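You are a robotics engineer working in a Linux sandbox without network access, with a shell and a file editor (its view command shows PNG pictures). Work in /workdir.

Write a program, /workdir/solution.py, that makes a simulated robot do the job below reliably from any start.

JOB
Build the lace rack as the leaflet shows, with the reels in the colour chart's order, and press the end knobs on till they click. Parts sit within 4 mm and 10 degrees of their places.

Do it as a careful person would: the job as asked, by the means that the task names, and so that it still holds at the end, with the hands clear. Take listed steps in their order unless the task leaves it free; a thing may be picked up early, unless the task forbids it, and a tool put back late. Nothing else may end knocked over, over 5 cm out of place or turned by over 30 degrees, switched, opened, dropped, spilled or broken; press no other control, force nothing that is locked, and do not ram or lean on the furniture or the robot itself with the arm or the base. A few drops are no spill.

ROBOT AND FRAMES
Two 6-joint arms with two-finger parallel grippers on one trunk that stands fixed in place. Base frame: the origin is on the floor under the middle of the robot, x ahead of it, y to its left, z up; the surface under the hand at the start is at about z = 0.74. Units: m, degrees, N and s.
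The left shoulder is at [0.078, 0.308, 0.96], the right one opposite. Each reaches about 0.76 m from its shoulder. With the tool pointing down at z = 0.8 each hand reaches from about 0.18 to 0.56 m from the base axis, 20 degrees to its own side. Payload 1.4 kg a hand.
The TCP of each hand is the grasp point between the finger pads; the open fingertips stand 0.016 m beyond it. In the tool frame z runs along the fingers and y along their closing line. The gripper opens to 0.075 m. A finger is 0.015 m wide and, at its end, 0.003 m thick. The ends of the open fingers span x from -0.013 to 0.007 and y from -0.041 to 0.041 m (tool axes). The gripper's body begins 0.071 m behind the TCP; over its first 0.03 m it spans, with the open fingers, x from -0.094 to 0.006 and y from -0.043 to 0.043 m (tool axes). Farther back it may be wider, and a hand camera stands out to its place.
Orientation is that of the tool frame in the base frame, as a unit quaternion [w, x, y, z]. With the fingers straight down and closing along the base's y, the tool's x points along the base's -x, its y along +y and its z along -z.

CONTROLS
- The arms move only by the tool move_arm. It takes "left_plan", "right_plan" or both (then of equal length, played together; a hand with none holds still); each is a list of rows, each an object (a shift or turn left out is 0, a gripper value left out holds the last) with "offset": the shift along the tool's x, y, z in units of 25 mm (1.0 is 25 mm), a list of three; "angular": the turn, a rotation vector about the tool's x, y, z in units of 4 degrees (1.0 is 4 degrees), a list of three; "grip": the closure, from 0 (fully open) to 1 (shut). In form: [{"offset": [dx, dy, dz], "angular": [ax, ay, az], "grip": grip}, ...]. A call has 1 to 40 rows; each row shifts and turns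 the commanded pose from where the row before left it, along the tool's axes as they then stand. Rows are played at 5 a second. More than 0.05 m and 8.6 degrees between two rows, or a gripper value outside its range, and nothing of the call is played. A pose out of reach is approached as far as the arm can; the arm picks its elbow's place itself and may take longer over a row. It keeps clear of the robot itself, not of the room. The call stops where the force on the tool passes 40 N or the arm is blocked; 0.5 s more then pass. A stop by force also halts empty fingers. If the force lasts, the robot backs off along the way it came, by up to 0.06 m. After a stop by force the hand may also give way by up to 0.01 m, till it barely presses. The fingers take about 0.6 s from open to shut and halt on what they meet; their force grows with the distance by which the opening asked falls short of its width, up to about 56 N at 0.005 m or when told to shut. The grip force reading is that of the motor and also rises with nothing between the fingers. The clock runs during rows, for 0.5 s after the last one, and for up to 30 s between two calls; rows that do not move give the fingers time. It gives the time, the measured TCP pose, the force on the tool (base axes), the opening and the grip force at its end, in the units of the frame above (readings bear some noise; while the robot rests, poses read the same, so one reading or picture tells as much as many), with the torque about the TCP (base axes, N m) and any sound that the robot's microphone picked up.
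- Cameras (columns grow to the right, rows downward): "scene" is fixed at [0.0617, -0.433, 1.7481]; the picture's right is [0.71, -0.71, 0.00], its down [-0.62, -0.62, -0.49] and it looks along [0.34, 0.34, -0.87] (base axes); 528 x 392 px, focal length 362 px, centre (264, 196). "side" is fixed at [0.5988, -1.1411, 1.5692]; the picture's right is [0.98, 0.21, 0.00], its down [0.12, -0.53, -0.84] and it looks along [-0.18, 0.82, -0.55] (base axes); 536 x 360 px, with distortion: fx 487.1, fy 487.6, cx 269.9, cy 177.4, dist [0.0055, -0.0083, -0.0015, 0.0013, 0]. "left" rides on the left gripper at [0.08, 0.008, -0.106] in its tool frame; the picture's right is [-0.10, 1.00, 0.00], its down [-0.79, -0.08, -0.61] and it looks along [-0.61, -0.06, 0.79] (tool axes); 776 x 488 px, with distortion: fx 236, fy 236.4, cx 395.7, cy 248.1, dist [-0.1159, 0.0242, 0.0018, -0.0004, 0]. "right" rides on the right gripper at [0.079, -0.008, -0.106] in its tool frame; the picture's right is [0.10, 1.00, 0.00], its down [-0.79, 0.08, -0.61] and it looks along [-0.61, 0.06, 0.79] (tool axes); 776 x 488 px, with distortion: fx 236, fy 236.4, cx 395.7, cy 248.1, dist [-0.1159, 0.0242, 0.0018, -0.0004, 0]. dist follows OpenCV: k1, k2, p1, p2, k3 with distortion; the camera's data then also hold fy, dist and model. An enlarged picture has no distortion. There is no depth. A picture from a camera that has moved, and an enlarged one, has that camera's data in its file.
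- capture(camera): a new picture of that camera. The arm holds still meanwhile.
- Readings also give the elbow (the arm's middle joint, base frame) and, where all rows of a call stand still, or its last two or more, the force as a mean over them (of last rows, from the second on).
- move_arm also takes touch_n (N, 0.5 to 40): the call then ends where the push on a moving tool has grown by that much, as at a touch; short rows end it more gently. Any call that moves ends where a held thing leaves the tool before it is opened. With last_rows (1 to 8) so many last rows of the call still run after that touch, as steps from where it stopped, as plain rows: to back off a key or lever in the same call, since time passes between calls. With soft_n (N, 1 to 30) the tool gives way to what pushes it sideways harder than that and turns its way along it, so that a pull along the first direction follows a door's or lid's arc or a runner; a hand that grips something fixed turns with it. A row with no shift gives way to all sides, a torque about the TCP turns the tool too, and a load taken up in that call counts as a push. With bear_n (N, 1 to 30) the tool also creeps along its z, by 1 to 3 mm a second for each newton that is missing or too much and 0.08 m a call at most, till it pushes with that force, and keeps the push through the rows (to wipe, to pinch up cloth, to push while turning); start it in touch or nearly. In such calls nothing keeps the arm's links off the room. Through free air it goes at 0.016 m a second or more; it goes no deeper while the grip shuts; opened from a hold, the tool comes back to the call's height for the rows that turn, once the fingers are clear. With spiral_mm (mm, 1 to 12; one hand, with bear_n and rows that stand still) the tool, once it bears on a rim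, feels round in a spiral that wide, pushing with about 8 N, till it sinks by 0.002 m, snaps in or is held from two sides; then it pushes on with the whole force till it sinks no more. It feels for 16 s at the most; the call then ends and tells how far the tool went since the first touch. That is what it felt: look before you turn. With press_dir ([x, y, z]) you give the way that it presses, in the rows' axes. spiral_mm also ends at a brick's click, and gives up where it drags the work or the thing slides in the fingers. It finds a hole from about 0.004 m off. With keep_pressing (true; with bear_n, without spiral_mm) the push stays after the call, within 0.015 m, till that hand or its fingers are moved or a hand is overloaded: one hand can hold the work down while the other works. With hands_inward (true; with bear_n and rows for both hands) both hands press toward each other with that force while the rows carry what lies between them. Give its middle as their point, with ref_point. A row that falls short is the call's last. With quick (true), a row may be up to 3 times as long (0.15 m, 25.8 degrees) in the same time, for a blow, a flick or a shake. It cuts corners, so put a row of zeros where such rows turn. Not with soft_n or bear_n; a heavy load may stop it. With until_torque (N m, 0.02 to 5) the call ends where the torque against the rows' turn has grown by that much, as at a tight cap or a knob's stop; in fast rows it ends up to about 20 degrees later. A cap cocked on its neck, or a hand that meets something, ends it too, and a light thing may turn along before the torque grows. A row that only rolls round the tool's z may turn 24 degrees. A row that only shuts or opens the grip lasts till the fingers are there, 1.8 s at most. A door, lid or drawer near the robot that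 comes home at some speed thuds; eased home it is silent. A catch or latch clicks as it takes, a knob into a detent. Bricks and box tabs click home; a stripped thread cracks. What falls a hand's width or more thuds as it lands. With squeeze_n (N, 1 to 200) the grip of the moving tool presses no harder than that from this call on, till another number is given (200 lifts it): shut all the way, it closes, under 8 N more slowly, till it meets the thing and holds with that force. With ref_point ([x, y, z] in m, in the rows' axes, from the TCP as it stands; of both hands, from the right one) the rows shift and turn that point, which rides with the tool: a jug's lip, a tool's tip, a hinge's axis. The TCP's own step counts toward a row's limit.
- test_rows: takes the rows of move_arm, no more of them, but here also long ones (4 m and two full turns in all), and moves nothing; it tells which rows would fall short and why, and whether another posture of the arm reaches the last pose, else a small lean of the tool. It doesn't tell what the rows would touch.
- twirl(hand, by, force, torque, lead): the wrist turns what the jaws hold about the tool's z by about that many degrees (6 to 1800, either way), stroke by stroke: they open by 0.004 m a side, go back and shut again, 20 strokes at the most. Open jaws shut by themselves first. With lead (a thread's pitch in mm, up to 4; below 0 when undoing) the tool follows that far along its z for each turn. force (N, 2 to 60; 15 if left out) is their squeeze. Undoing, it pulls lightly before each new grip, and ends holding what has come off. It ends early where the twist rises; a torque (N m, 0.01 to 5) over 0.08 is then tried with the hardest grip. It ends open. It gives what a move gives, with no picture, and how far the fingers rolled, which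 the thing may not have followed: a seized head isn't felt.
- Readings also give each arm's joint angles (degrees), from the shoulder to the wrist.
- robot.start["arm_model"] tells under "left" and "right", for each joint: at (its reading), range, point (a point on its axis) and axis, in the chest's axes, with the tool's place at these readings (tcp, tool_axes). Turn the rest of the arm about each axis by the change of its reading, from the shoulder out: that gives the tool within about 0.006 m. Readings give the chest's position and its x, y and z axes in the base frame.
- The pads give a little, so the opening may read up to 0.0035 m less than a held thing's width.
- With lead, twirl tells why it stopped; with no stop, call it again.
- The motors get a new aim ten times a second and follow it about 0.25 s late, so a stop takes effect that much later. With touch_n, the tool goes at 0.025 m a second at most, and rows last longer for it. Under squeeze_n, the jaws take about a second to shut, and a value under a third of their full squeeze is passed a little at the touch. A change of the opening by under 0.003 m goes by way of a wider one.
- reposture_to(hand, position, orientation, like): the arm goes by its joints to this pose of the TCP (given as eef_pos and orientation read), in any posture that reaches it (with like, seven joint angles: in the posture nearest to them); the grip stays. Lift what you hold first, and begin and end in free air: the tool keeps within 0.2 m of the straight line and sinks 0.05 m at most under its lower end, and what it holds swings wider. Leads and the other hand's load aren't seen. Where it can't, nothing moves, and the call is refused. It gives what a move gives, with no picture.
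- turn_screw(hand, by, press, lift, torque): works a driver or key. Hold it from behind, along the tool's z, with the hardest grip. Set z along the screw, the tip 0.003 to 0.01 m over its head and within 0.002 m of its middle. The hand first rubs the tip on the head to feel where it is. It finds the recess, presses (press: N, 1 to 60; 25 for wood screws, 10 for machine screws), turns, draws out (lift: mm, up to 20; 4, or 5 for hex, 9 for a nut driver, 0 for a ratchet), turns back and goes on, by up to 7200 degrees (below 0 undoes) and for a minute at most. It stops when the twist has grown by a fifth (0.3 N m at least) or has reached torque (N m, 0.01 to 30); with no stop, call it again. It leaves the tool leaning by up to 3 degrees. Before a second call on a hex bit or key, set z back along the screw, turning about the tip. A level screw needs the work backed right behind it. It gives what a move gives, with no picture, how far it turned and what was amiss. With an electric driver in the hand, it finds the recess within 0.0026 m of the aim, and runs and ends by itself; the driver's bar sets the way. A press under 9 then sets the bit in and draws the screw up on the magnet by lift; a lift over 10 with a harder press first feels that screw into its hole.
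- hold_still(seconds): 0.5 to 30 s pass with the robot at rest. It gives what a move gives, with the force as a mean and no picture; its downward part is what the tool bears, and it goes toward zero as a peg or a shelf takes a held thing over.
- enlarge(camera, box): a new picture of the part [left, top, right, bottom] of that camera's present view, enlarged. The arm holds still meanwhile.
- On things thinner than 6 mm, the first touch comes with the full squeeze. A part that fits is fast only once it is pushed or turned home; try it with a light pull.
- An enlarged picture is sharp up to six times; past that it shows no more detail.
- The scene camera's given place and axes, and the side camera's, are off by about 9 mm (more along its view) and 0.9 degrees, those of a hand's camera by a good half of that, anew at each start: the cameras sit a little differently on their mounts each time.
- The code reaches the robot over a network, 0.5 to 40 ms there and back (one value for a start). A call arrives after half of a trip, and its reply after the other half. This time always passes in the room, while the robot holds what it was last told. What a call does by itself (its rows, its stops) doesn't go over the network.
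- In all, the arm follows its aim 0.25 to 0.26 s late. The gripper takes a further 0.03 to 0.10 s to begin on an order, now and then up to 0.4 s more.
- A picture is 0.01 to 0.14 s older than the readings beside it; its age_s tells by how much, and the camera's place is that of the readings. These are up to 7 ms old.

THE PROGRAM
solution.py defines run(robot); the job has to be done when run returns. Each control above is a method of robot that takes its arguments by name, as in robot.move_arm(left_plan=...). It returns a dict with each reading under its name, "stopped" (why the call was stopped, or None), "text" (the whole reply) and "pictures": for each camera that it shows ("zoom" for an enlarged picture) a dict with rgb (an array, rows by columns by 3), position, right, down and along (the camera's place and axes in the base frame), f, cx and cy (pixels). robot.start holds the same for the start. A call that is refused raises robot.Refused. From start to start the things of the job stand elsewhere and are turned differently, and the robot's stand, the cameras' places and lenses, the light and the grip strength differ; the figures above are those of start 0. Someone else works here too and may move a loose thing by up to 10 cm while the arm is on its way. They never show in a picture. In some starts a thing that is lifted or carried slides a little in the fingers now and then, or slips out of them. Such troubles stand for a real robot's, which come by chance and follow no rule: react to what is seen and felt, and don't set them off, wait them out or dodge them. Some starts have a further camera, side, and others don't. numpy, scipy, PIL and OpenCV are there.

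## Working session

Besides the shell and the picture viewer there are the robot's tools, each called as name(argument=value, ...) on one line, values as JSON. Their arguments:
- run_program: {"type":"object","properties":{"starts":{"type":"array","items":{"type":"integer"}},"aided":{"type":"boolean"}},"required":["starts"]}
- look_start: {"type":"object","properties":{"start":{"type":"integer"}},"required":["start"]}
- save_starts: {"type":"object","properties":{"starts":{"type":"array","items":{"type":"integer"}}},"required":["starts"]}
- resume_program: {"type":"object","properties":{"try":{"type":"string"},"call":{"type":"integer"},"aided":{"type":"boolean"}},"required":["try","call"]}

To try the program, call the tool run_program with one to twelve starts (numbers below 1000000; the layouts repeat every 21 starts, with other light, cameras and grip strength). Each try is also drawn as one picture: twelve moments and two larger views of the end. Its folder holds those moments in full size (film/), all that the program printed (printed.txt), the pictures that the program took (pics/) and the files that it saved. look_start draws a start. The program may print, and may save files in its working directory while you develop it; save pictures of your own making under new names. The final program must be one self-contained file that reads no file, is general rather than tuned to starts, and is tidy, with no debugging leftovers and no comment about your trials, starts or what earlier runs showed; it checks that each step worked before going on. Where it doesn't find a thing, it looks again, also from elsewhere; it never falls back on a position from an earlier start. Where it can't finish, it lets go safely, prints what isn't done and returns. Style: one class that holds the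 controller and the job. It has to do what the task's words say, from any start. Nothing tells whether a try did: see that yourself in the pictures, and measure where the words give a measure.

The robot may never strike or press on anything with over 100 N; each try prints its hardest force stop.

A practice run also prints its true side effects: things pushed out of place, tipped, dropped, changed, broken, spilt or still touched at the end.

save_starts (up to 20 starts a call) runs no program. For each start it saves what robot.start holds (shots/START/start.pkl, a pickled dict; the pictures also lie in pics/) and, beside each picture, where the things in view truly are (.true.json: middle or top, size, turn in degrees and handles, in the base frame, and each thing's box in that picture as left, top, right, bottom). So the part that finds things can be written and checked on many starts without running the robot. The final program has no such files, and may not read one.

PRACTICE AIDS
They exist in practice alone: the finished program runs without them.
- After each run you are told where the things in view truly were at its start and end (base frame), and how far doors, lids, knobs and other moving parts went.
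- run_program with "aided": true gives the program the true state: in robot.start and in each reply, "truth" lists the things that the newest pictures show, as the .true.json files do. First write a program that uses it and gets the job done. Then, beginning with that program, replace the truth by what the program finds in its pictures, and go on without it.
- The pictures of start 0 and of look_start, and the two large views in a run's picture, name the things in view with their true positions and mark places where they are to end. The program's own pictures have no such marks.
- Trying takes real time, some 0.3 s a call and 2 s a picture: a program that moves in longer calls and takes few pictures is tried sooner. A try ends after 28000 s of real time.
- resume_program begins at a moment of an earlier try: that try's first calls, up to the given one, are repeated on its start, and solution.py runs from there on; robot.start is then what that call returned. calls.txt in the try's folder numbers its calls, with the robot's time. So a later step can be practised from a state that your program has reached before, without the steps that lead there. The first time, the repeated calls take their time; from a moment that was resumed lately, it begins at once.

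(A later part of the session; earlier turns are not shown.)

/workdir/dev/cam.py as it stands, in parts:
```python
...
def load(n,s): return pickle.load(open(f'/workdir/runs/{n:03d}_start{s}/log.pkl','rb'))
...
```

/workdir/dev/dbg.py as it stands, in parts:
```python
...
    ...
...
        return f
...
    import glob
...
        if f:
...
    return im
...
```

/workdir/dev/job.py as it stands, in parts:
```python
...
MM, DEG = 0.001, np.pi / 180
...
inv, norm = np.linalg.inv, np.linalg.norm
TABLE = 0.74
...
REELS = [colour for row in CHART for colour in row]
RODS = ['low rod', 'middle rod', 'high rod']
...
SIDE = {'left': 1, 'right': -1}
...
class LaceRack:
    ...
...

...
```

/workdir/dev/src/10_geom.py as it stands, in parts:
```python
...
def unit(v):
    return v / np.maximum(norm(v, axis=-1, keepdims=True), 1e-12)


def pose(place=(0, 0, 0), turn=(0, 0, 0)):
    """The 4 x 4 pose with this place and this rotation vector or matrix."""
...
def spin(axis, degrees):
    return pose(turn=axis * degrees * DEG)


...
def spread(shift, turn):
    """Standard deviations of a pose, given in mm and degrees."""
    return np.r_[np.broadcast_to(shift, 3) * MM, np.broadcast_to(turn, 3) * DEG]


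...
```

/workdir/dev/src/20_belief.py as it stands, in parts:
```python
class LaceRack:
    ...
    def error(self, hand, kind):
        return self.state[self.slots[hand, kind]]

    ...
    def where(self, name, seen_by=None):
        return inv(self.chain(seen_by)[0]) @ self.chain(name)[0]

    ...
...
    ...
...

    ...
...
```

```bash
        """The joint readings at which the tool truly has this pose."""
        flange = pose(-self.error(hand, 'stand')) @ tool @ inv(nudge(self.error(hand, 'tool') + self.error(hand, 'wobble')))
        joints = inverse(hand, flange) - self.error(hand, 'joints')
        return joints - self.levers(hand, joints) * self.error(hand, 'sag')

    def tool_at(self, hand, joints):
        """The true pose of the tool at these joint readings."""
        true = joints + self.error(hand, 'joints') + self.levers(hand, joints) * self.error(hand, 'sag')
        return (pose(self.error(hand, 'stand')) @ forward(hand, true)[0]
                @ nudge(self.error(hand, 'tool') + self.error(hand, 'wobble')))

    def put(self, name, parent, local, doubt):
        """Starts a part's estimate afresh: on the table (parent None), in a hand or on another part."""
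        slot = self.slots[name]
        self.parent[name], self.local[name] = parent, local
        self.state[slot] = self.cover[slot] = self.cover[:, slot] = 0
        self.loosen(name, doubt)

    def loosen(self, key, doubt):
        self.cover[self.slots[key], self.slots[key]] += np.diag(np.square(doubt))

    def take_joints(self, hand, joints):
        """Notes a new reading. The play in the joints forgets itself as the arm moves."""
        arm, slot = self.arms[hand], self.slots[hand, 'wobble']
        kept = np.exp(-np.maximum(np.abs(joints - arm.joints) - 0.15 * DEG, 0).sum() / (25 * DEG))
        self.state[slot] *= kept
        self.cover[slot] *= kept
        self.cover[:, slot] *= kept
        self.loosen((hand, 'wobble'), self.ERRORS['wobble'] * np.sqrt(1 - kept ** 2))
        arm.joints = joints

    def solids(self, leave_out=()):
        """The solids of all known parts but those left out, in the base frame."""
        found = [moved(SHAPES[name].solids, self.where(name)) for name in self.parent if name not in leave_out]
        return np.vstack(found + [box((-500, 1500), (-1500, 1500), (0, TABLE / MM))[None]])

    # ------------------------------------------------------------ measuring

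    @staticmethod
    def make_view(hand, picture):
        return SimpleNamespace(hand=hand, rgb=picture['rgb'], fx=picture['f'], fy=picture.get('fy', picture['f']),
                               cx=picture['cx'], cy=picture['cy'], dist=picture.get('dist', np.zeros(5)), blurred={})

    def picture(self, hand, points=None, border=12):
        """A picture from a hand's camera, enlarged round these points if any are given."""
        arm = self.arms[hand]
        pixels = np.zeros((0, 2)) if points is None else project(arm.lens, apply(inv(self.where((hand, 'camera'))), points))
        pixels = pixels[pixels[:, 0] > 0]
        size = np.array(arm.lens.rgb.shape[1::-1])
        part = max(((np.ptp(pixels, axis=0) + 2 * border) / size).max(), 1 / 5) if len(pixels) else 1
        if part < 0.6:
            corner = np.clip((pixels.min(0) + pixels.max(0) - part * size) / 2, 0, (1 - part) * size)
            window = [int(v) for v in np.r_[corner, corner + part * size]]
            picture = self.robot.enlarge(camera=hand, box=window)['pictures']['zoom']
        else:
            picture = self.robot.capture(camera=hand)['pictures'][hand]
        self.take_joints(hand, inverse(hand, self.read_camera(picture) @ inv(arm.mount)))
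        return self.make_view(hand, picture)

    def in_front(self, view, leave_out=()):
        """All that may hide a part, in the camera's axes."""
        hands = [moved(finger_shape(arm.width).solids, self.where(hand)) - [0, 0, 0, 1.5 * MM]
                 for hand, arm in self.arms.items()]
        parts = self.solids(leave_out)[:-1] + [0, 0, 0, 0.3 * MM]
        return moved(np.vstack(hands + [parts]), inv(self.where((view.hand, 'camera'))))

    def relative(self, name, seen_by):
        """A pose in another's axes, and how it moves with the filter's state."""
        (frame, rates), (origin, origin_rates) = self.chain(name), self.chain(seen_by)
        placed = inv(origin) @ frame
        return placed, rates - seen_from(placed) @ origin_rates

    def match(self, view, name):
        """Fits a part's edges, or the hand's own fingers, to a picture without changing the estimate."""
        own = name in SIDE
        placed, rates = self.relative(name, (view.hand, 'camera'))
        noise = np.diag(spread(0.25, 0.12) ** 2)
        fit = fit_edges(view, finger_shape(self.arms[name].width) if own else SHAPES[name], placed,
                        rates @ self.cover @ rates.T + noise, None if own else self.in_front(view, [name]), self.rng)
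        if fit:
            fit.name, fit.camera, fit.noise = name, (view.hand, 'camera'), noise
        return fit

    def accept(self, fit):
        """Updates the filter with a fit."""
        before = self.state.copy()
        for _ in range(3):
            placed, rates = self.relative(fit.name, fit.camera)
            shared = self.cover @ rates.T
            gain = shared @ inv(np.eye(6) + fit.information @ (rates @ shared + fit.noise))
            miss = gap(placed, fit.pose) + rates @ (self.state - before)
            self.state = before + gain @ (fit.information @ miss + fit.pull)
        self.cover = self.cover - gain @ fit.information @ shared.T
        self.cover = (self.cover + self.cover.T) / 2

    def measure(self, view, name, least=0.45):
        """Measures a part in a picture, and tells whether it is there."""
        fit = self.match(view, name)
        good = fit is not None and fit.support >= least and fit.surprise < 6
        if good:
            self.accept(fit)
        return good

    def look(self, hand, names, points=None):
        """Takes a picture, enlarged on the points or else on the parts, and returns the parts that it confirms."""
        if points is None:
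            points = np.vstack([apply(self.where(name), SHAPES[name].edges[:, :3]) for name in names])
        view = self.picture(hand, points)
        return [name for name in names if self.measure(view, name)]

E
cat > 30_motion.py <<'E'
    # ------------------------------------------------------------ moving

    def send(self, hand, rows):
        reply = self.robot.move_arm(**{hand + '_plan': rows})
        arm, tool = self.arms[hand], self.read_tool(reply, hand)
        self.take_joints(hand, inverse(hand, tool))
        arm.width = min(reply[hand + '_grip_width'], OPEN)
        if reply['stopped']:
            arm.command, arm.sense, arm.push = tool, np.zeros(6), np.zeros(6)
            raise Trouble('the %s arm stopped: %s' % (hand, reply['stopped']))
        return reply

    def play(self, hand, path, push=None, free=True):
        """Leads the joints along a path, allowing for their friction, the load and a wanted push.

        push is a force and a torque about the TCP, in the base frame. In free air the friction is learnt.
        """
        arm = self.arms[hand]
        push, anchor, stirred, rows = np.zeros(6) if push is None else push, arm.joints, np.zeros(6, bool), []
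        if arm.held:
            middle = apply(self.where(arm.held, hand), SHAPES[arm.held].middle)
        for i, joints in enumerate(path):
            moving = np.abs(joints - anchor) > 0.08 * DEG
            arm.sense, anchor = np.where(moving, np.sign(joints - anchor), arm.sense), np.where(moving, joints, anchor)
            stirred |= moving
            tool, motion = forward(hand, joints)
            wrench = arm.push + (push - arm.push) * (i + 1) / len(path)
            wrench = (wrench.reshape(2, 3) @ tool[:3, :3]).ravel()
            if arm.held:
                weight = SHAPES[arm.held].weight * tool[2, :3]
                wrench = wrench + np.r_[weight, np.cross(middle, weight)]
            lead = arm.lead.mean(0) + arm.sense * (arm.lead[1] - arm.lead[0]) / 2
            aim = np.clip(joints + lead + motion.T @ wrench / STIFFNESS, LOWEST - [0, 0, 6, 3, 3, 3] * np.array(DEG),
                          HIGHEST + 3 * DEG)
            rows += self.rows_to(hand, forward(hand, aim)[0])
        arm.push = push
        for first in range(0, len(rows), 40):
            reply = self.send(hand, rows[first:first + 40])
        if free:
            miss = np.clip(path[-1] - arm.joints, -1.5 * DEG, 1.5 * DEG) * stirred
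            arm.lead += miss * np.where(arm.sense == [[-1], [1]], 0.7, 0.35)
            half = np.clip((arm.lead[1] - arm.lead[0]) / 2, 0.5 * LAG, 1.4 * LAG)
            arm.lead = np.clip(arm.lead.mean(0), -3 * DEG, 3 * DEG) + np.array([-half, half])
        return reply

    def rows_to(self, hand, goal):
        arm = self.arms[hand]
        step = gap(arm.command, goal)
        count = int(max(norm(step[:3]) / 0.048, norm(step[3:]) / (8.3 * DEG))) + 1
        arm.command = goal
        return [{'offset': [float(v) for v in step[:3] @ pose(turn=step[3:] * i / count)[:3, :3] / count / 0.025],
                 'angular': [float(v) for v in step[3:] / count / (4 * DEG)]} for i in range(count)]

    def line(self, hand, goal, pace=15 * MM, push=None, free=True):
        """Moves the tool straight to a pose, by about pace a row."""
        start = self.where(hand)
        step = gap(start, goal)
        count = int(max(norm(step[:3]), 0.2 * norm(step[3:])) / pace) + 2
        path = [self.joints_for(hand, start @ nudge(step * part)) for part in eased(count)]
        if leeway(path[-1]) < -4:
            raise Trouble('the %s hand cannot reach' % hand)
        return self.play(hand, path, push, free)

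    def settle(self, hand, goal, point=(0, 0, 0), within=1.5 * MM):
        """Corrects until a point that rides with the tool is where the goal pose puts it."""
        point = np.asarray(point, float)
        for _ in range(4):
            if norm(apply(self.where(hand), point) - apply(goal, point)) < within:
                break
            self.play(hand, [self.joints_for(hand, goal)])

    def grip(self, hand, width):
        """Opens the fingers to a width, or shuts them with 0, and returns the width that they have then."""
        self.send(hand, [{'grip': float(1 - width / OPEN)}])
        return self.arms[hand].width

    def skin(self, hand, width=None):
        """Points on the hand and on what it holds, in the tool's axes."""
        arm = self.arms[hand]
        points = finger_shape(arm.width if width is None else width).skin
        return np.vstack([points, apply(self.where(arm.held, hand), SHAPES[arm.held].skin)]) if arm.held else points

    def travel(self, hand, goal, pace=28 * MM):
        """Goes by the joints to a pose or to joint angles, arching over whatever stands in the way."""
        arm = self.arms[hand]
        start, end = arm.joints, goal if goal.ndim == 1 else self.joints_for(hand, goal)
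        points, solids = self.skin(hand), self.solids([arm.held])

        def room(joints):
            return distance(apply(self.tool_at(hand, joints), points), solids).min()

        def way(parts, lift):
            rise = np.minimum(1, 5 * np.minimum(parts, 1 - parts))
            across = np.clip((parts - 0.08) / 0.84, 0, 1) if lift else parts
            path = start + across[:, None] * (end - start)
            path[:, 1] -= lift * DEG * np.sin(rise * np.pi / 2)
            return path

        parts = np.linspace(0, 1, 21)
        wanted = np.minimum(25 * MM, np.minimum(room(start) + 0.1 * parts, room(end) + 0.1 * (1 - parts)) - 2 * MM)
        best = -np.inf, 0
        for lift in (0, 6, 12, 18, 25, 32):
            best = max(best, (min(room(joints) - need for joints, need in zip(way(parts, lift), wanted)), -lift))
            if best[0] >= 0:
                break
        tools = [forward(hand, joints)[0] for joints in way(parts, -best[1])]
        steps = np.array([gap(a, b) for a, b in zip(tools, tools[1:])])
        length = np.r_[0, np.cumsum(np.maximum(norm(steps[:, :3], axis=1), 0.28 * norm(steps[:, 3:], axis=1)) + 1e-6)]
        count = int(length[-1] / pace) + 3
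        self.play(hand, way(np.interp(eased(count) * length[-1], length, parts), -best[1]))

    def park(self, hand):
        self.travel(hand, np.array([25 * SIDE[hand], -8, 100, 76, 0, 25 * SIDE[hand]]) * DEG)

E
cat > ../build.py <<'E'
import glob
open('/workdir/dev/job.py','w').write(''.join(open(f).read() for f in sorted(glob.glob('/workdir/dev/src/*.py'))))
E
cat > ../dbg.py <<'E'
"""dev wrapper: logs every picture with the filter's state, prints to trace.txt"""
import pickle, copy, time, os, traceback
from job import *
np.set_printoptions(suppress=True, precision=1, linewidth=170)
def mmdeg(v): return np.r_[v[:3]/MM, v[3:]/DEG]
class Spy:
    def __init__(s, r): s.r=r; s.start=r.start; s.Refused=r.Refused; s.last=r.start; s.truth=r.start.get('truth'); s.t=0; s.n=0
    def __getattr__(s, k):
        f=getattr(s.r,k)
        def g(**a):
            out=f(**a); s.n+=1; s.last=out; s.t=out.get('t',s.t)
            if out.get('truth'): s.truth=out['truth']
            if k not in('capture','enlarge'):
                ex=[l for l in out['text'].split('\n') if not l.startswith(('left_','right_','chest','t:','truth')) and 'joints allow' not in l]
                if ex: s.owner.say('  >>',ex)
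            return out
        return g
class Dbg(LaceRack):
    def __init__(s, robot):
        spy=Spy(robot); spy.owner=s; s.log=open('trace.txt','a'); s.npic=0; os.makedirs('v',exist_ok=True); super().__init__(spy)
    def say(s,*a): print('%5.0f %3d'%(s.robot.t,s.robot.n),*a,file=s.log,flush=True)
    def snap(s): return copy.deepcopy({k:v for k,v in s.__dict__.items() if k not in('robot','log')})
    def picture(s,hand,*a,**k):
        v=super().picture(hand,*a,**k); s.npic+=1; v.n=s.npic; d=s.snap()
        for arm in d['arms'].values(): arm.lens.rgb=np.zeros((488,776,0),np.uint8); arm.lens.blurred={}
        pickle.dump((d,v,s.robot.truth),open('v/%03d.pkl'%s.npic,'wb')); return v
    def match(s,view,name):
        T=s.where(name,(view.hand,'camera')); f=super().match(view,name)
        if f: s.say('   pic',getattr(view,'n',0),view.hand,'z%.1f'%(view.fx/236),name,'n',f.count,'sup %.2f sur %.1f'%(f.support,f.surprise),mmdeg(gap(T,f.pose)))
        else: s.say('   pic',getattr(view,'n',0),view.hand,name,'not in view')
        return f
    def true(s,name):
        key={'base':'base','upright':'upright'}.get(name,'rod' if name in RODS else 'reel' if name in REELS else 'knob')
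        T=s.where(name); c=apply(T,np.array({'base':[0,0,.017],'upright':[0,0,.084]}.get(name,[0,0,0.])))
        ts=sorted([t for t in s.robot.truth or [] if key in t['name']],key=lambda t:norm(t['centre']-c))
        if ts: s.say('   truth',name,(np.array(ts[0]['centre'])/MM),'yaw',ts[0]['yaw'],'tilt',ts[0].get('tilt'),'| belief-truth',(c-ts[0]['centre'])/MM,'yaw %.1f'%heading(T))
        return ts[0] if ts else None
def restore(run,n,cls=LaceRack):
    import glob
    d,v,tr=pickle.load(open(glob.glob('/workdir/runs/%s/v/%03d.pkl'%(run,n))[0],'rb')); s=cls.__new__(cls); s.__dict__.update(d); return s,v,tr
def overlay(v,fits):
    im=v.rgb.copy()
    for f in fits:
        if f:
            for p,g in zip(f.pixels,f.supports): cv2.circle(im,(int(p[0]*8),int(p[1]*8)),9,(0,255,0) if g>0.3 else (255,0,0),-1,cv2.LINE_AA,3)
    return im
def show(ims,cols=2,scale=1,name='m'):
    import mont; mont.mont(ims,'/workdir/pics/%s.png'%name,cols,scale)
E
cd ..; python3 build.py; cat > ../solution.py <<'E'
import sys; sys.path.insert(0,'/workdir/dev')
from dbg import *
def run(robot):
    s=Dbg(robot)
    for h in SIDE: s.park(h)
    for h,k in SIDE.items():
        for p,yaw,t in(([0.29,0.40*k,1.01],5*k,10),([0.33,0.18*k,1.0],45*k,20),([0.30,0.06*k,1.0],-10*k,10)):
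            T=downward(p,yaw,t); s.travel(h,T); s.say(h,mmdeg(gap(s.where(h),T)),leeway(s.joints_for(h,T))); s.settle(h,T,within=0.0007); s.say('   ',mmdeg(gap(s.where(h),T)))
            s.picture(h); s.picture(h,apply(s.where(h),finger_shape(OPEN).edges[:,:3]),border=25)
        s.park(h)
E
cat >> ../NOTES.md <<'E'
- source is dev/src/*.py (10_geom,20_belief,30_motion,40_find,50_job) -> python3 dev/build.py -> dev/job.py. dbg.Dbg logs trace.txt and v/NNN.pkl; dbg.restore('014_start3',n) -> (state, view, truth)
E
python3 -c "
from job import *
import time; t=time.time(); finger_shape(0.05); print(time.time()-t)
q=np.array([.3,.4,1.5,.8,.3,.5]); print(inverse('left',forward('left',q)[0])); print(forward('left',np.array([25,-8,100,76,0,25])*DEG)[0].round(2))"
```

```text
0.008026838302612305
[0.3 0.4 1.5 0.8 0.3 0.5]
[[-0.98 -0.01  0.19  0.27]
 [ 0.01  1.    0.09  0.42]
 [-0.19  0.09 -0.98  1.03]
 [ 0.    0.    0.    1.  ]]
```

run_program(starts=[0,1,4,7,9,10,12,19], aided=true)

```text
start 0: the program ran to its end; ended at 40 s after 41 calls; force stops 0; side effects: none; picture: runs/014_start0/film.png
truly, at the start (base frame, m): rack base middle [0.478, 0.057, 0.757], turned 29.0 degrees; stepped upright middle [0.452, 0.457, 0.824], turned -93.0 degrees; brass rod middle [0.445, 0.3, 0.764], turned 7.0 degrees; lace reel middle [0.572, -0.269, 0.776], turned 90.0 degrees; lace reel middle [0.573, -0.379, 0.776], turned 90.0 degrees; lace reel middle [0.392, -0.27, 0.776], turned 90.0 degrees; lace reel middle [0.393, -0.38, 0.776], turned 90.0 degrees; brass rod middle [0.501, 0.307, 0.764], turned -173.0 degrees; lace reel middle [0.392, -0.325, 0.776], turned 90.0 degrees; lace reel middle [0.482, -0.214, 0.776], turned 90.0 degrees; lace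 reel middle [0.482, -0.324, 0.776], turned 90.0 degrees; lace reel middle [0.483, -0.379, 0.776], turned 90.0 degrees; brass rod middle [0.554, 0.314, 0.764], turned 7.0 degrees; lace reel middle [0.392, -0.215, 0.776], turned 90.0 degrees; lace reel middle [0.572, -0.324, 0.776], turned 90.0 degrees; lace reel middle [0.482, -0.269, 0.776], turned 90.0 degrees
truly, at the end (base frame, m): rack base middle [0.478, 0.057, 0.757], turned 29.0 degrees; stepped upright middle [0.452, 0.457, 0.824], turned -93.0 degrees; brass rod middle [0.445, 0.3, 0.764], turned 7.0 degrees; lace reel middle [0.572, -0.269, 0.776], turned 90.0 degrees; lace reel middle [0.573, -0.379, 0.776], turned 90.0 degrees; lace reel middle [0.392, -0.27, 0.776], turned 90.0 degrees; lace reel middle [0.393, -0.38, 0.776], turned 90.0 degrees; brass rod middle [0.501, 0.307, 0.764], turned -173.0 degrees; lace reel middle [0.392, -0.325, 0.776], turned 90.0 degrees; lace reel middle [0.482, -0.214, 0.776], turned 90.0 degrees; lace reel middle [0.482, -0.324, 0.776], turned 90.0 degrees; lace reel middle [0.483, -0.379, 0.776], turned 90.0 degrees; brass rod middle [0.554, 0.314, 0.764], turned 7.0 degrees; lace reel middle [0.392, -0.215, 0.776], turned 90.0 degrees; lace reel middle [0.572, -0.324, 0.776], turned 90.0 degrees; lace reel middle [0.482, -0.269, 0.776], turned 90.0 degrees

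start 1: the program ran to its end; ended at 40 s after 38 calls; force stops 0; side effects: none; picture: runs/014_start1/film.png
truly, at the start (base frame, m): rack base middle [0.427, 0.104, 0.757], turned -108.0 degrees; stepped upright middle [0.501, 0.532, 0.824], turned -99.0 degrees; brass rod middle [0.31, 0.331, 0.764], turned 28.0 degrees; lace reel middle [0.549, -0.217, 0.776], turned 0.0 degrees; lace reel middle [0.503, -0.318, 0.776], turned 0.0 degrees; lace reel middle [0.384, -0.143, 0.776], turned 0.0 degrees; lace reel middle [0.339, -0.244, 0.776], turned 0.0 degrees; brass rod middle [0.36, 0.357, 0.764], turned -152.0 degrees; lace reel middle [0.362, -0.194, 0.776], turned 0.0 degrees; lace reel middle [0.489, -0.13, 0.776], turned 0.0 degrees; lace reel middle [0.444, -0.231, 0.776], turned 0.0 degrees; lace reel middle [0.421, -0.281, 0.776], turned 0.0 degrees; brass rod middle [0.407, 0.382, 0.764], turned 28.0 degrees; lace reel middle [0.407, -0.093, 0.776], turned 0.0 degrees; lace reel middle [0.526, -0.268, 0.776], turned 0.0 degrees; lace reel middle [0.466, -0.18, 0.776], turned 0.0 degrees
truly, at the end (base frame, m): rack base middle [0.427, 0.104, 0.757], turned -108.0 degrees; stepped upright middle [0.501, 0.532, 0.824], turned -99.0 degrees; brass rod middle [0.31, 0.331, 0.764], turned 28.0 degrees; lace reel middle [0.549, -0.217, 0.776], turned 0.0 degrees; lace reel middle [0.503, -0.318, 0.776], turned 0.0 degrees; lace reel middle [0.384, -0.143, 0.776], turned 0.0 degrees; lace reel middle [0.339, -0.244, 0.776], turned 0.0 degrees; brass rod middle [0.36, 0.357, 0.764], turned -152.0 degrees; lace reel middle [0.362, -0.194, 0.776], turned 0.0 degrees; lace reel middle [0.489, -0.13, 0.776], turned 0.0 degrees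; lace reel middle [0.444, -0.231, 0.776], turned 0.0 degrees; lace reel middle [0.421, -0.281, 0.776], turned 0.0 degrees; brass rod middle [0.407, 0.382, 0.764], turned 28.0 degrees; lace reel middle [0.407, -0.093, 0.776], turned 0.0 degrees; lace reel middle [0.526, -0.268, 0.776], turned 0.0 degrees; lace reel middle [0.466, -0.18, 0.776], turned 0.0 degrees

start 4: the program ran to its end; ended at 37 s after 37 calls; force stops 0; side effects: none; picture: runs/014_start4/film.png
truly, at the start (base frame, m): rack base middle [0.404, 0.132, 0.757], turned 85.0 degrees; stepped upright middle [0.496, 0.577, 0.824], turned -71.0 degrees; brass rod middle [0.453, 0.407, 0.764], turned -8.0 degrees; lace reel middle [0.533, -0.175, 0.776], turned 90.0 degrees; lace reel middle [0.531, -0.285, 0.776], turned 90.0 degrees; lace reel middle [0.353, -0.172, 0.776], turned 90.0 degrees; lace reel middle [0.351, -0.282, 0.776], turned 90.0 degrees; brass rod middle [0.509, 0.399, 0.764], turned 172.0 degrees; lace reel middle [0.352, -0.227, 0.776], turned 90.0 degrees; lace reel middle [0.443, -0.118, 0.776], turned 90.0 degrees; lace reel middle [0.442, -0.228, 0.776], turned 90.0 degrees; lace reel middle [0.441, -0.283, 0.776], turned 90.0 degrees; brass rod middle [0.562, 0.392, 0.764], turned -8.0 degrees; lace reel middle [0.353, -0.117, 0.776], turned 90.0 degrees; lace reel middle [0.532, -0.23, 0.776], turned 90.0 degrees; lace reel middle [0.443, -0.173, 0.776], turned 90.0 degrees
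truly, at the end (base frame, m): rack base middle [0.404, 0.132, 0.757], turned 85.0 degrees; stepped upright middle [0.496, 0.577, 0.824], turned -71.0 degrees; brass rod middle [0.453, 0.407, 0.764], turned -8.0 degrees; lace reel middle [0.533, -0.175, 0.776], turned 90.0 degrees; lace reel middle [0.531, -0.285, 0.776], turned 90.0 degrees; lace reel middle [0.353, -0.172, 0.776], turned 90.0 degrees; lace reel middle [0.351, -0.282, 0.776], turned 90.0 degrees; brass rod middle [0.509, 0.399, 0.764], turned 172.0 degrees; lace reel middle [0.352, -0.227, 0.776], turned 90.0 degrees; lace reel middle [0.443, -0.118, 0.776], turned 90.0 degrees; lace reel middle [0.442, -0.228, 0.776], turned 90.0 degrees; lace reel middle [0.441, -0.283, 0.776], turned 90.0 degrees; brass rod middle [0.562, 0.392, 0.764], turned -8.0 degrees; lace reel middle [0.353, -0.117, 0.776], turned 90.0 degrees; lace reel middle [0.532, -0.23, 0.776], turned 90.0 degrees; lace reel middle [0.443, -0.173, 0.776], turned 90.0 degrees

start 7: the program ran to its end; ended at 43 s after 45 calls; force stops 0; side effects: none; picture: runs/014_start7/film.png
truly, at the start (base frame, m): rack base middle [0.358, -0.05, 0.757], turned 178.0 degrees; stepped upright middle [0.475, 0.382, 0.824], turned -84.0 degrees; brass rod middle [0.349, 0.17, 0.764], turned -3.0 degrees; lace reel middle [0.483, -0.321, 0.776], turned 90.0 degrees; lace reel middle [0.498, -0.43, 0.776], turned 90.0 degrees; lace reel middle [0.305, -0.346, 0.776], turned 90.0 degrees; lace reel middle [0.32, -0.455, 0.776], turned 90.0 degrees; brass rod middle [0.405, 0.167, 0.764], turned 177.0 degrees; lace reel middle [0.312, -0.401, 0.776], turned 90.0 degrees; lace reel middle [0.386, -0.279, 0.776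], turned 90.0 degrees; lace reel middle [0.402, -0.388, 0.776], turned 90.0 degrees; lace reel middle [0.409, -0.443, 0.776], turned 90.0 degrees; brass rod middle [0.459, 0.165, 0.764], turned -3.0 degrees; lace reel middle [0.297, -0.292, 0.776], turned 90.0 degrees; lace reel middle [0.491, -0.376, 0.776], turned 90.0 degrees; lace reel middle [0.394, -0.334, 0.776], turned 90.0 degrees
truly, at the end (base frame, m): rack base middle [0.358, -0.05, 0.757], turned 178.0 degrees; stepped upright middle [0.475, 0.382, 0.824], turned -84.0 degrees; brass rod middle [0.349, 0.17, 0.764], turned -3.0 degrees; lace reel middle [0.483, -0.321, 0.776], turned 90.0 degrees; lace reel middle [0.498, -0.43, 0.776], turned 90.0 degrees; lace reel middle [0.305, -0.346, 0.776], turned 90.0 degrees; lace reel middle [0.32, -0.455, 0.776], turned 90.0 degrees; brass rod middle [0.405, 0.167, 0.764], turned 177.0 degrees; lace reel middle [0.312, -0.401, 0.776], turned 90.0 degrees; lace reel middle [0.386, -0.279, 0.776], turned 90.0 degrees; lace reel middle [0.402, -0.388, 0.776], turned 90.0 degrees; lace reel middle [0.409, -0.443, 0.776], turned 90.0 degrees; brass rod middle [0.459, 0.165, 0.764], turned -3.0 degrees; lace reel middle [0.297, -0.292, 0.776], turned 90.0 degrees; lace reel middle [0.491, -0.376, 0.776], turned 90.0 degrees; lace reel middle [0.394, -0.334, 0.776], turned 90.0 degrees

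start 9: the program ran to its end; ended at 44 s after 46 calls; force stops 0; side effects: none; picture: runs/014_start9/film.png
truly, at the start (base frame, m): rack base middle [0.38, -0.097, 0.757], turned -117.0 degrees; stepped upright middle [0.454, 0.384, 0.824], turned -91.0 degrees; brass rod middle [0.251, 0.201, 0.764], turned 25.0 degrees; lace reel middle [0.488, -0.388, 0.776], turned 90.0 degrees; lace reel middle [0.463, -0.495, 0.776], turned 90.0 degrees; lace reel middle [0.312, -0.348, 0.776], turned 90.0 degrees; lace reel middle [0.288, -0.455, 0.776], turned 90.0 degrees; brass rod middle [0.302, 0.225, 0.764], turned -155.0 degrees; lace reel middle [0.3, -0.401, 0.776], turned 90.0 degrees; lace reel middle [0.412, -0.314, 0.776], turned 90.0 degrees; lace reel middle [0.388, -0.421, 0.776], turned 90.0 degrees; lace reel middle [0.375, -0.475, 0.776], turned 90.0 degrees; brass rod middle [0.35, 0.247, 0.764], turned 25.0 degrees; lace reel middle [0.324, -0.294, 0.776], turned 90.0 degrees; lace reel middle [0.475, -0.441, 0.776], turned 90.0 degrees; lace reel middle [0.4, -0.368, 0.776], turned 90.0 degrees
truly, at the end (base frame, m): rack base middle [0.38, -0.097, 0.757], turned -117.0 degrees; stepped upright middle [0.454, 0.384, 0.824], turned -91.0 degrees; brass rod middle [0.251, 0.201, 0.764], turned 25.0 degrees; lace reel middle [0.488, -0.388, 0.776], turned 90.0 degrees; lace reel middle [0.463, -0.495, 0.776], turned 90.0 degrees; lace reel middle [0.312, -0.348, 0.776], turned 90.0 degrees; lace reel middle [0.288, -0.455, 0.776], turned 90.0 degrees; brass rod middle [0.302, 0.225, 0.764], turned -155.0 degrees; lace reel middle [0.3, -0.401, 0.776], turned 90.0 degrees; lace reel middle [0.412, -0.314, 0.776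], turned 90.0 degrees; lace reel middle [0.388, -0.421, 0.776], turned 90.0 degrees; lace reel middle [0.375, -0.475, 0.776], turned 90.0 degrees; brass rod middle [0.35, 0.247, 0.764], turned 25.0 degrees; lace reel middle [0.324, -0.294, 0.776], turned 90.0 degrees; lace reel middle [0.475, -0.441, 0.776], turned 90.0 degrees; lace reel middle [0.4, -0.368, 0.776], turned 90.0 degrees

start 10: the program ran to its end; ended at 42 s after 38 calls; force stops 0; side effects: none; picture: runs/014_start10/film.png
truly, at the start (base frame, m): rack base middle [0.515, -0.062, 0.757], turned 175.0 degrees; stepped upright middle [0.407, 0.402, 0.824], turned -53.0 degrees; brass rod middle [0.492, 0.178, 0.764], turned -9.0 degrees; lace reel middle [0.511, -0.302, 0.776], turned 0.0 degrees; lace reel middle [0.515, -0.412, 0.776], turned 0.0 degrees; lace reel middle [0.331, -0.308, 0.776], turned 0.0 degrees; lace reel middle [0.335, -0.418, 0.776], turned 0.0 degrees; brass rod middle [0.548, 0.169, 0.764], turned 171.0 degrees; lace reel middle [0.333, -0.363, 0.776], turned 0.0 degrees; lace reel middle [0.419, -0.25, 0.776], turned 0.0 degrees; lace reel middle [0.423, -0.36, 0.776], turned 0.0 degrees; lace reel middle [0.425, -0.415, 0.776], turned 0.0 degrees; brass rod middle [0.601, 0.161, 0.764], turned -9.0 degrees; lace reel middle [0.329, -0.254, 0.776], turned 0.0 degrees; lace reel middle [0.513, -0.357, 0.776], turned 0.0 degrees; lace reel middle [0.421, -0.305, 0.776], turned 0.0 degrees
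truly, at the end (base frame, m): rack base middle [0.515, -0.062, 0.757], turned 175.0 degrees; stepped upright middle [0.407, 0.402, 0.824], turned -53.0 degrees; brass rod middle [0.492, 0.178, 0.764], turned -9.0 degrees; lace reel middle [0.511, -0.302, 0.776], turned 0.0 degrees; lace reel middle [0.515, -0.412, 0.776], turned 0.0 degrees; lace reel middle [0.331, -0.308, 0.776], turned 0.0 degrees; lace reel middle [0.335, -0.418, 0.776], turned 0.0 degrees; brass rod middle [0.548, 0.169, 0.764], turned 171.0 degrees; lace reel middle [0.333, -0.363, 0.776], turned 0.0 degrees; lace reel middle [0.419, -0.25, 0.776], turned 0.0 degrees; lace reel middle [0.423, -0.36, 0.776], turned 0.0 degrees; lace reel middle [0.425, -0.415, 0.776], turned 0.0 degrees; brass rod middle [0.601, 0.161, 0.764], turned -9.0 degrees; lace reel middle [0.329, -0.254, 0.776], turned 0.0 degrees; lace reel middle [0.513, -0.357, 0.776], turned 0.0 degrees; lace reel middle [0.421, -0.305, 0.776], turned 0.0 degrees

start 12: the program ran to its end; ended at 41 s after 40 calls; force stops 0; side effects: none; picture: runs/014_start12/film.png
truly, at the start (base frame, m): rack base middle [0.537, 0.052, 0.757], turned 5.0 degrees; stepped upright middle [0.488, 0.554, 0.824], turned -70.0 degrees; brass rod middle [0.583, 0.363, 0.764], turned 8.0 degrees; lace reel middle [0.575, -0.213, 0.776], turned 90.0 degrees; lace reel middle [0.612, -0.317, 0.776], turned 90.0 degrees; lace reel middle [0.405, -0.274, 0.776], turned 90.0 degrees; lace reel middle [0.443, -0.378, 0.776], turned 90.0 degrees; brass rod middle [0.639, 0.371, 0.764], turned -172.0 degrees; lace reel middle [0.424, -0.326, 0.776], turned 90.0 degrees; lace reel middle [0.472, -0.192, 0.776], turned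 90.0 degrees; lace reel middle [0.509, -0.296, 0.776], turned 90.0 degrees; lace reel middle [0.527, -0.347, 0.776], turned 90.0 degrees; brass rod middle [0.692, 0.378, 0.764], turned 8.0 degrees; lace reel middle [0.387, -0.223, 0.776], turned 90.0 degrees; lace reel middle [0.593, -0.265, 0.776], turned 90.0 degrees; lace reel middle [0.49, -0.244, 0.776], turned 90.0 degrees
truly, at the end (base frame, m): rack base middle [0.537, 0.052, 0.757], turned 5.0 degrees; stepped upright middle [0.488, 0.554, 0.824], turned -70.0 degrees; brass rod middle [0.583, 0.363, 0.764], turned 8.0 degrees; lace reel middle [0.575, -0.213, 0.776], turned 90.0 degrees; lace reel middle [0.612, -0.317, 0.776], turned 90.0 degrees; lace reel middle [0.405, -0.274, 0.776], turned 90.0 degrees; lace reel middle [0.443, -0.378, 0.776], turned 90.0 degrees; brass rod middle [0.639, 0.371, 0.764], turned -172.0 degrees; lace reel middle [0.424, -0.326, 0.776], turned 90.0 degrees; lace reel middle [0.472, -0.192, 0.776], turned 90.0 degrees; lace reel middle [0.509, -0.296, 0.776], turned 90.0 degrees; lace reel middle [0.527, -0.347, 0.776], turned 90.0 degrees; brass rod middle [0.692, 0.378, 0.764], turned 8.0 degrees; lace reel middle [0.387, -0.223, 0.776], turned 90.0 degrees; lace reel middle [0.593, -0.265, 0.776], turned 90.0 degrees; lace reel middle [0.49, -0.244, 0.776], turned 90.0 degrees

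start 19: the program ran to its end; ended at 42 s after 38 calls; force stops 0; side effects: none; picture: runs/014_start19/film.png
truly, at the start (base frame, m): rack base middle [0.515, -0.101, 0.757], turned 71.0 degrees; stepped upright middle [0.385, 0.319, 0.824], turned -94.0 degrees; brass rod middle [0.458, 0.197, 0.764], turned 4.0 degrees; lace reel middle [0.517, -0.369, 0.776], turned 0.0 degrees; lace reel middle [0.503, -0.478, 0.776], turned 0.0 degrees; lace reel middle [0.338, -0.346, 0.776], turned 0.0 degrees; lace reel middle [0.325, -0.456, 0.776], turned 0.0 degrees; brass rod middle [0.514, 0.2, 0.764], turned -176.0 degrees; lace reel middle [0.332, -0.401, 0.776], turned 0.0 degrees; lace reel middle [0.435, -0.303, 0.776], turned 0.0 degrees; lace reel middle [0.421, -0.412, 0.776], turned 0.0 degrees; lace reel middle [0.414, -0.467, 0.776], turned 0.0 degrees; brass rod middle [0.568, 0.204, 0.764], turned 4.0 degrees; lace reel middle [0.345, -0.292, 0.776], turned 0.0 degrees; lace reel middle [0.51, -0.423, 0.776], turned 0.0 degrees; lace reel middle [0.428, -0.358, 0.776], turned 0.0 degrees
truly, at the end (base frame, m): rack base middle [0.515, -0.101, 0.757], turned 71.0 degrees; stepped upright middle [0.385, 0.319, 0.824], turned -94.0 degrees; brass rod middle [0.458, 0.197, 0.764], turned 4.0 degrees; lace reel middle [0.517, -0.369, 0.776], turned 0.0 degrees; lace reel middle [0.503, -0.478, 0.776], turned 0.0 degrees; lace reel middle [0.338, -0.346, 0.776], turned 0.0 degrees; lace reel middle [0.325, -0.456, 0.776], turned 0.0 degrees; brass rod middle [0.514, 0.2, 0.764], turned -176.0 degrees; lace reel middle [0.332, -0.401, 0.776], turned 0.0 degrees; lace reel middle [0.435, -0.303, 0.776], turned 0.0 degrees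; lace reel middle [0.421, -0.412, 0.776], turned 0.0 degrees; lace reel middle [0.414, -0.467, 0.776], turned 0.0 degrees; brass rod middle [0.568, 0.204, 0.764], turned 4.0 degrees; lace reel middle [0.345, -0.292, 0.776], turned 0.0 degrees; lace reel middle [0.51, -0.423, 0.776], turned 0.0 degrees; lace reel middle [0.428, -0.358, 0.776], turned 0.0 degrees
```

```bash
cd /workdir/dev; cut -c1-110 ../runs/014_start7/trace.txt; python3 - <<'E'
from dbg import *
show([restore('014_start7',n)[1].rgb for n in(1,3,5,7,9,11)],2,0.9)
E
```

```text
    5   3 left [-0.7 -0.  -2.3  0.2 -0.2  0.1] 10.245270035655034
    8   7     [ 0.1 -0.6 -0.3  0.1  0.  -0.3]
   11  10 left [-0.6 -0.6 -0.5  0.6 -0.3 -0.3] 9.448857483636056
   14  14     [-2.4 -0.1 -1.2  0.3 -0.4 -0.3]
   17  17 left [-0.7 -0.4 -1.   0.3 -0.1  0.4] 9.252090871352424
   20  21     [-0.3 -0.4 -0.2 -0.1 -0.2 -0.2]
   25  25 right [-0.  -0.2 -1.9  0.1 -0.4  0. ] 10.245270035655034
   28  29     [ 0.3  0.1  0.6 -0.1 -0.  -0.1]
   31  32 right [ 0.1 -0.9 -1.  -0.2 -0.4  0.1] 9.448857483636056
   34  35     [-0.2 -0.2 -0.3  0.  -0.2  0.1]
   37  38 right [-0.7  1.   0.3 -0.1  0.2 -0.2] 9.252090871352424
   40  42     [ 0.6 -0.1  0.6 -0.2 -0.  -0.2]
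```

View /workdir/pics/m.png

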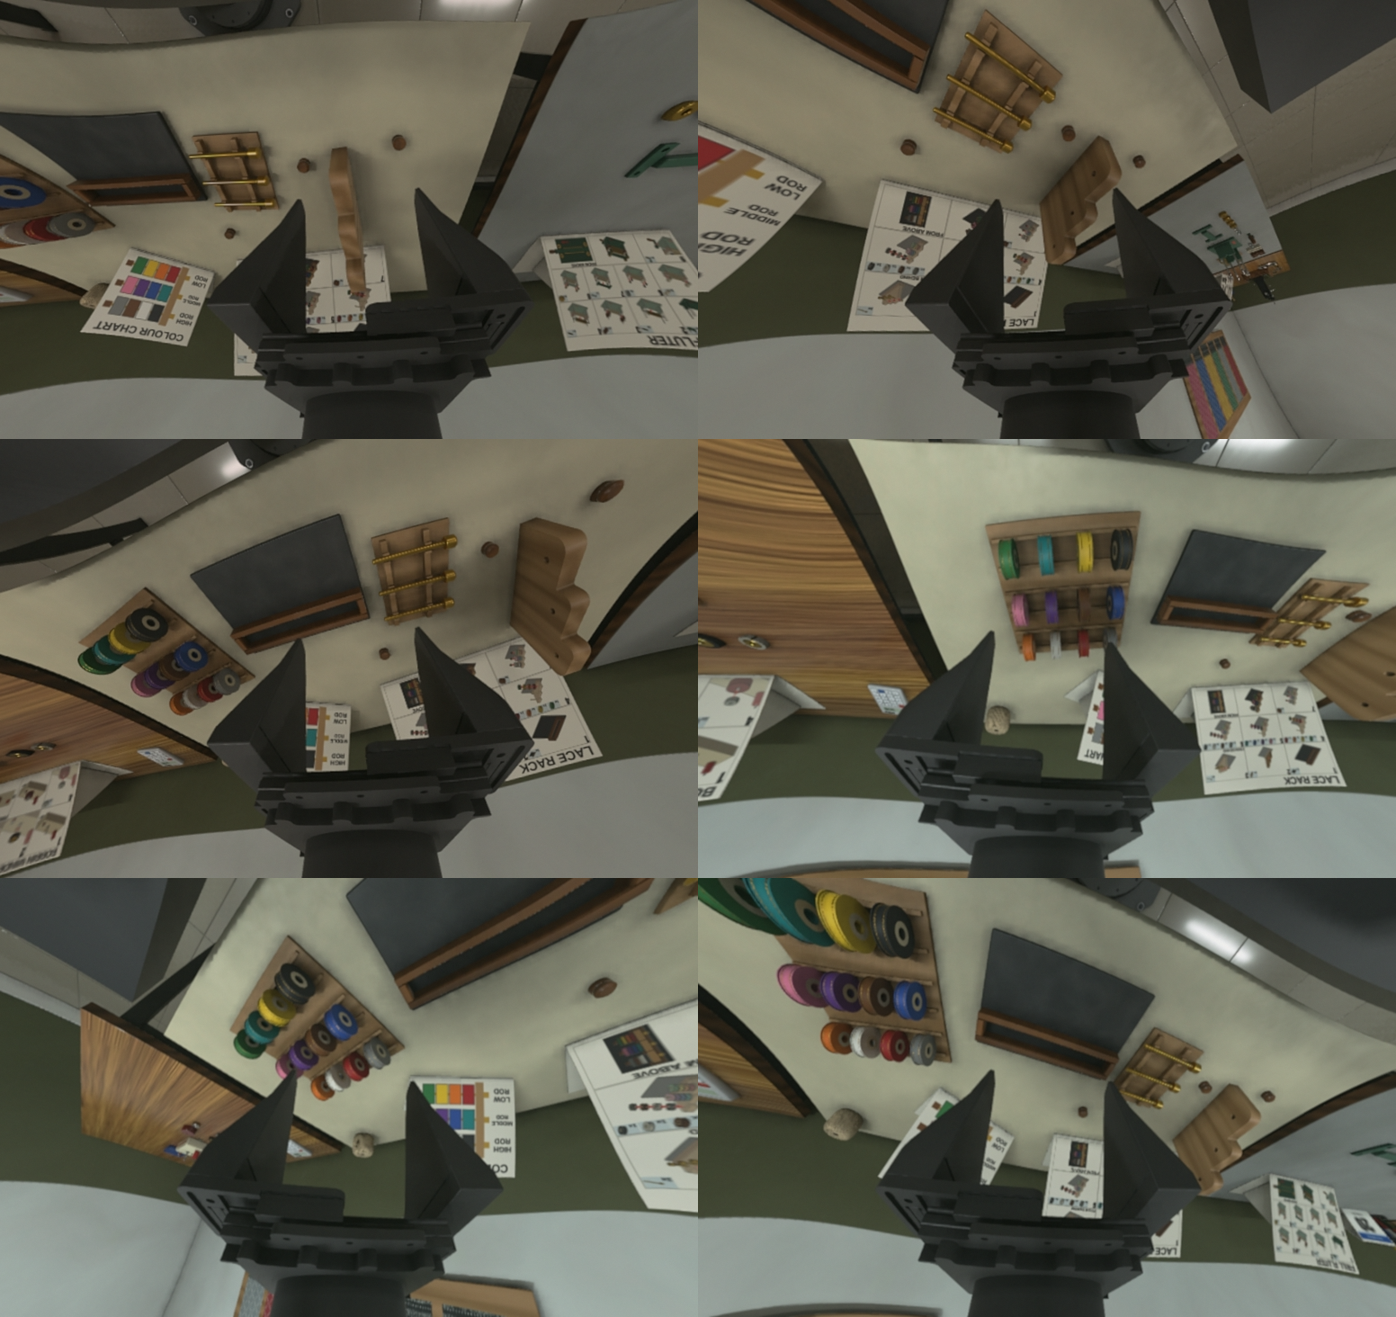

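```bash
cd /workdir/dev; cat >> dbg.py <<'E'
import json, glob
def truth_of(start):
    th={}
    for f in glob.glob(f'/workdir/shots/{start%21}/**/*.true.json',recursive=True):
        d=json.load(open(f)); d=d if isinstance(d,list) else d.get('things',d)
        for t in d: th[(t['name'],tuple(np.round(t['centre'],2)))]=t
    g=lambda n:[t for (k,_),t in th.items() if n in k]; out={}
    for n in('base','upright'): t=g(n)[0]; out[n]=pose([*t['centre'][:2],TABLE])@spin(Z,t['yaw'])
    for n,t in zip(RODS,sorted(g('rod'),key=lambda t:t['centre'][0])): out[n]=pose(t['centre'])@spin(Z,(t['yaw']+90)%180-180)
    C=np.array([t['centre'] for t in g('reel')]); D=C[:,None]-C; m=(np.abs(norm(D,axis=2)-0.055)<0.004)&(D[...,1]>0); a=unit(D[m].mean(0)); u=np.cross(a,Z)
    A_,U=C@a,C@u; grid=[['black','yellow','teal','green'],['blue','brown','purple','pink'],['grey','red','white','orange']]
    i=np.round((U-U.min())/0.09); j=np.round((A_.max()-A_)/0.055); o=(C-i[:,None]*0.09*u+j[:,None]*0.055*a).mean(0)
    for i in range(3):
        for j in range(4): out[grid[i][j]]=pose(o+i*0.09*u-j*0.055*a)@spin(Z,np.arctan2(a[1],a[0])/DEG)
    return out
class Off(Dbg):
    def say(s,*a):
        if s.verbose: print(*a)
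    verbose=True
    def goto(s,run,n):
        d,v,_=restore(run,n)
        for h in SIDE: s.take_joints(h,d.arms[h].joints); s.arms[h].width=d.arms[h].width
        return v
E
cat > r1.py <<'E'
from dbg import *
import sys
out={}
for st in(0,1,4,7,9,10,12,19):
    run='014_start%d'%st; s,v,_=restore(run,1,Off); s.verbose=st==7; T=truth_of(st); t0=time.time()
    for n in T: s.put(n,None,T[n],spread((1,1,0.3),(0.1,0.1,0.5)) if n in('base','upright') else spread(1,(0.1,0.5,1.5)))
    ims=[]; out[st]=[]
    for h,ns in(('left',(5,3,1)),('right',(11,9,7))):
        vs=[s.goto(run,n+1) for n in ns]; v=vs[0]; v.rgb=np.max([w.rgb for w in vs],0); f=s.match(v,h); s.accept(f); ims.append(overlay(v,[f])); fs=f.support
        sup=[]
        for n in ns:
            v=s.goto(run,n); F=[]
            for name in ['base','upright']:
                f=s.match(v,name); F.append(f)
                if f and f.support>0.45: s.accept(f)
                sup.append(f.support if f else 0)
            s.verbose,vb=False,s.verbose
            for name in RODS+REELS: F.append(s.match(v,name))
            s.verbose=vb
            if n in(5,7): ims.append(overlay(v,F))
            out[st].append((v,s.where((h,'camera')),s.in_front(v),{k:s.where(k) for k in T}))
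        print(st,h,'fing %.2f'%fs,np.array(sup)*100,'q',s.error(h,'joints')/DEG,'cam',mmdeg(s.error(h,'camera')),'tool',mmdeg(s.error(h,'tool'))[:3],'%.1fs'%(time.time()-t0))
    if st==7: show(ims,2,1)
pickle.dump(out,open('/tmp/views.pkl','wb'))
E
python3 r1.py
```

```text
0 left fing 0.77 [89.8 72.  82.3 76.5 89.7 67.4] q [ 0.4  0.1 -0.3  1.5  0.1 -1.1] cam [ 0.2 -6.2 11.3  0.1  0.6  0.4] tool [ 1.   0.4 -2.6] 3.1s
0 right fing 0.79 [89.3 71.2 87.1  0.  90.5 91.8] q [ 0.5  0.4 -0.5  1.   0.8 -2. ] cam [ 0.4 -3.1  4.7 -0.1 -0.1  0.2] tool [ 0.8 -0.6 -3.1] 6.5s
1 left fing 0.81 [86.4 82.4 89.9 82.4 91.5 86.5] q [-0.6 -0.2 -0.2  0.2 -2.3  1.5] cam [ 2.1 -5.5  2.2  0.4 -0.1 -0. ] tool [ 1.5 -0.2 -2.4] 3.1s
1 right fing 0.75 [85.7 72.7 93.6  0.  55.1 53.5] q [-0.9 -0.3 -0.   1.7 -1.  -0.7] cam [-1.   1.5  0.3  0.5 -0.4 -0.3] tool [ 0.2 -0.7 -1. ] 6.3s
4 left fing 0.81 [88.8 97.1 94.7 88.8 80.8 59. ] q [-0.1 -0.1 -0.6 -1.2  0.2  3.4] cam [-2.  -2.3  3.6 -0.2  0.2 -0.2] tool [ 2.5  0.8 -4. ] 3.1s
4 right fing 0.76 [86.8 75.8 80.2  0.  78.5  0. ] q [ 0.6  0.4 -0.8  0.9  2.7  1.6] cam [ 1.2  1.   2.6 -0.3 -0.2 -0.1] tool [ 0.2 -0.2 -3. ] 6.6s
   pic 6 left z2.3 left n 112 sup 0.80 sur 1.6 [ 6.8  2.5 -3.8  0.2  0.2 -0.3]
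   pic 5 left z1.0 base n 104 sup 0.80 sur 1.4 [-5.2 30.1 11.9  4.3  0.3  1.7]
   pic 5 left z1.0 upright n 167 sup 0.77 sur 1.8 [ 1.3  2.2 -3.6  0.6 -0.7 -0.4]
   pic 3 left z1.0 base n 47 sup 0.81 sur 2.0 [ 3.4 -5.1 -3.1 -0.4 -0.3  0.2]
   pic 3 left z1.0 upright n 165 sup 0.83 sur 1.0 [ 0.3  1.6 -0.3  0.1 -0.2 -0.4]
   pic 1 left z1.0 base n 108 sup 0.82 sur 2.6 [  6.3 -10.1 -11.7  -1.3  -0.5  -0.1]
   pic 1 left z1.0 upright n 150 sup 0.54 sur 1.9 [-1.7  0.4 -0.1 -0.1 -0.2  0. ]
7 left fing 0.80 [79.6 76.6 80.7 82.9 81.8 53.6] q [-0.3  0.8 -0.5  3.3 -2.2  1. ] cam [-1.8  2.8  7.3 -0.2 -0.   0.4] tool [-0.5 -0.7 -3.2] 3.4s
   pic 12 right z2.3 right n 112 sup 0.80 sur 1.9 [ 5.6 -1.8 -5.6 -0.4  0.5  0.5]
   pic 11 right z1.0 base n 108 sup 0.81 sur 1.6 [-14.4 -12.8   0.7  -1.1   2.4  -2.4]
   pic 11 right z1.0 upright n 118 sup 0.76 sur 0.5 [-0.1 -0.3  1.4  0.1  0.1  0. ]
   pic 9 right z1.0 base n 78 sup 0.85 sur 2.0 [ 3.8  5.  -0.9  0.2 -0.5 -0. ]
   pic 9 right upright not in view
   pic 7 right z1.0 base n 113 sup 0.76 sur 2.1 [ 4.2  7.6 -8.1  1.3 -0.1  0.1]
   pic 7 right z1.0 upright n 91 sup 0.74 sur 1.2 [ 0.3  0.9 -1.1 -0.4  0.  -0.1]
7 right fing 0.80 [80.6 75.6 85.2  0.  75.8 74.3] q [-0.5  0.5 -0.3  2.4 -1.3 -2.4] cam [ 1.2  0.2  7.9 -0.4 -0.  -0.6] tool [ 0.6 -0.2 -2.7] 7.1s
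9 left fing 0.82 [84.8 75.4 87.7 73.6 84.7 88.5] q [ 0.8  0.4 -0.3  3.1  1.5  0.3] cam [-3.  -5.3  4.  -0.3 -0.  -0.2] tool [-0.5 -0.1 -1.8] 3.3s
9 right fing 0.79 [84.  72.4 87.3  0.  45.2 86.5] q [-0.1  1.4 -0.6  3.7  1.5 -0.5] cam [ 4.5  0.7  1.9  0.1 -0.1  0.1] tool [-0.3  0.3 -4. ] 6.8s
10 left fing 0.81 [84.9 79.1 88.8 79.7 86.3 82.4] q [ 0.1  0.3 -0.3  2.1 -0.   1.2] cam [-3.  -2.8  4.6  0.1  0.1  0.2] tool [ 0.2  0.2 -2.6] 3.2s
10 right fing 0.82 [92.9 81.6 88.7  0.  90.3 96.9] q [-0.4  0.6 -0.4  2.6 -0.5 -2.6] cam [ 5.5  1.7  0.1 -0.3  0.2 -0.4] tool [ 0.6 -0.2 -3.4] 6.9s
12 left fing 0.78 [87.6 94.7 84.8 81.9 83.4 65.5] q [-1.  -0.4  0.  -0.3 -1.2  4.8] cam [ 0.   2.1  2.8  0.2 -0.  -0.2] tool [ 2.5  0.9 -3.1] 3.3s
12 right fing 0.78 [83.9 75.3 83.3  0.  81.7  0. ] q [ 0.2  0.8 -0.6  1.1  0.9 -0.9] cam [ 3.1 -0.   7.5 -0.4 -0.1 -0.1] tool [ 0.9 -1.2 -4.3] 6.6s
19 left fing 0.84 [87.2 76.7 85.3 80.5 70.  62.7] q [ 0.4 -0.7 -0.2 -1.4  2.7 -0.8] cam [-6.4 -1.3 -2.6  0.  -0.1  0.1] tool [ 2.3  2.  -1.7] 3.0s
19 right fing 0.78 [89.3 71.6 86.9  0.  82.4 92.5] q [ 0.5  0.1 -0.5 -2.  -1.3 -1.1] cam [ 0.1 -0.4 13.3 -0.5  0.1  0.1] tool [ 2.3 -1.3 -2.8] 6.5s
```

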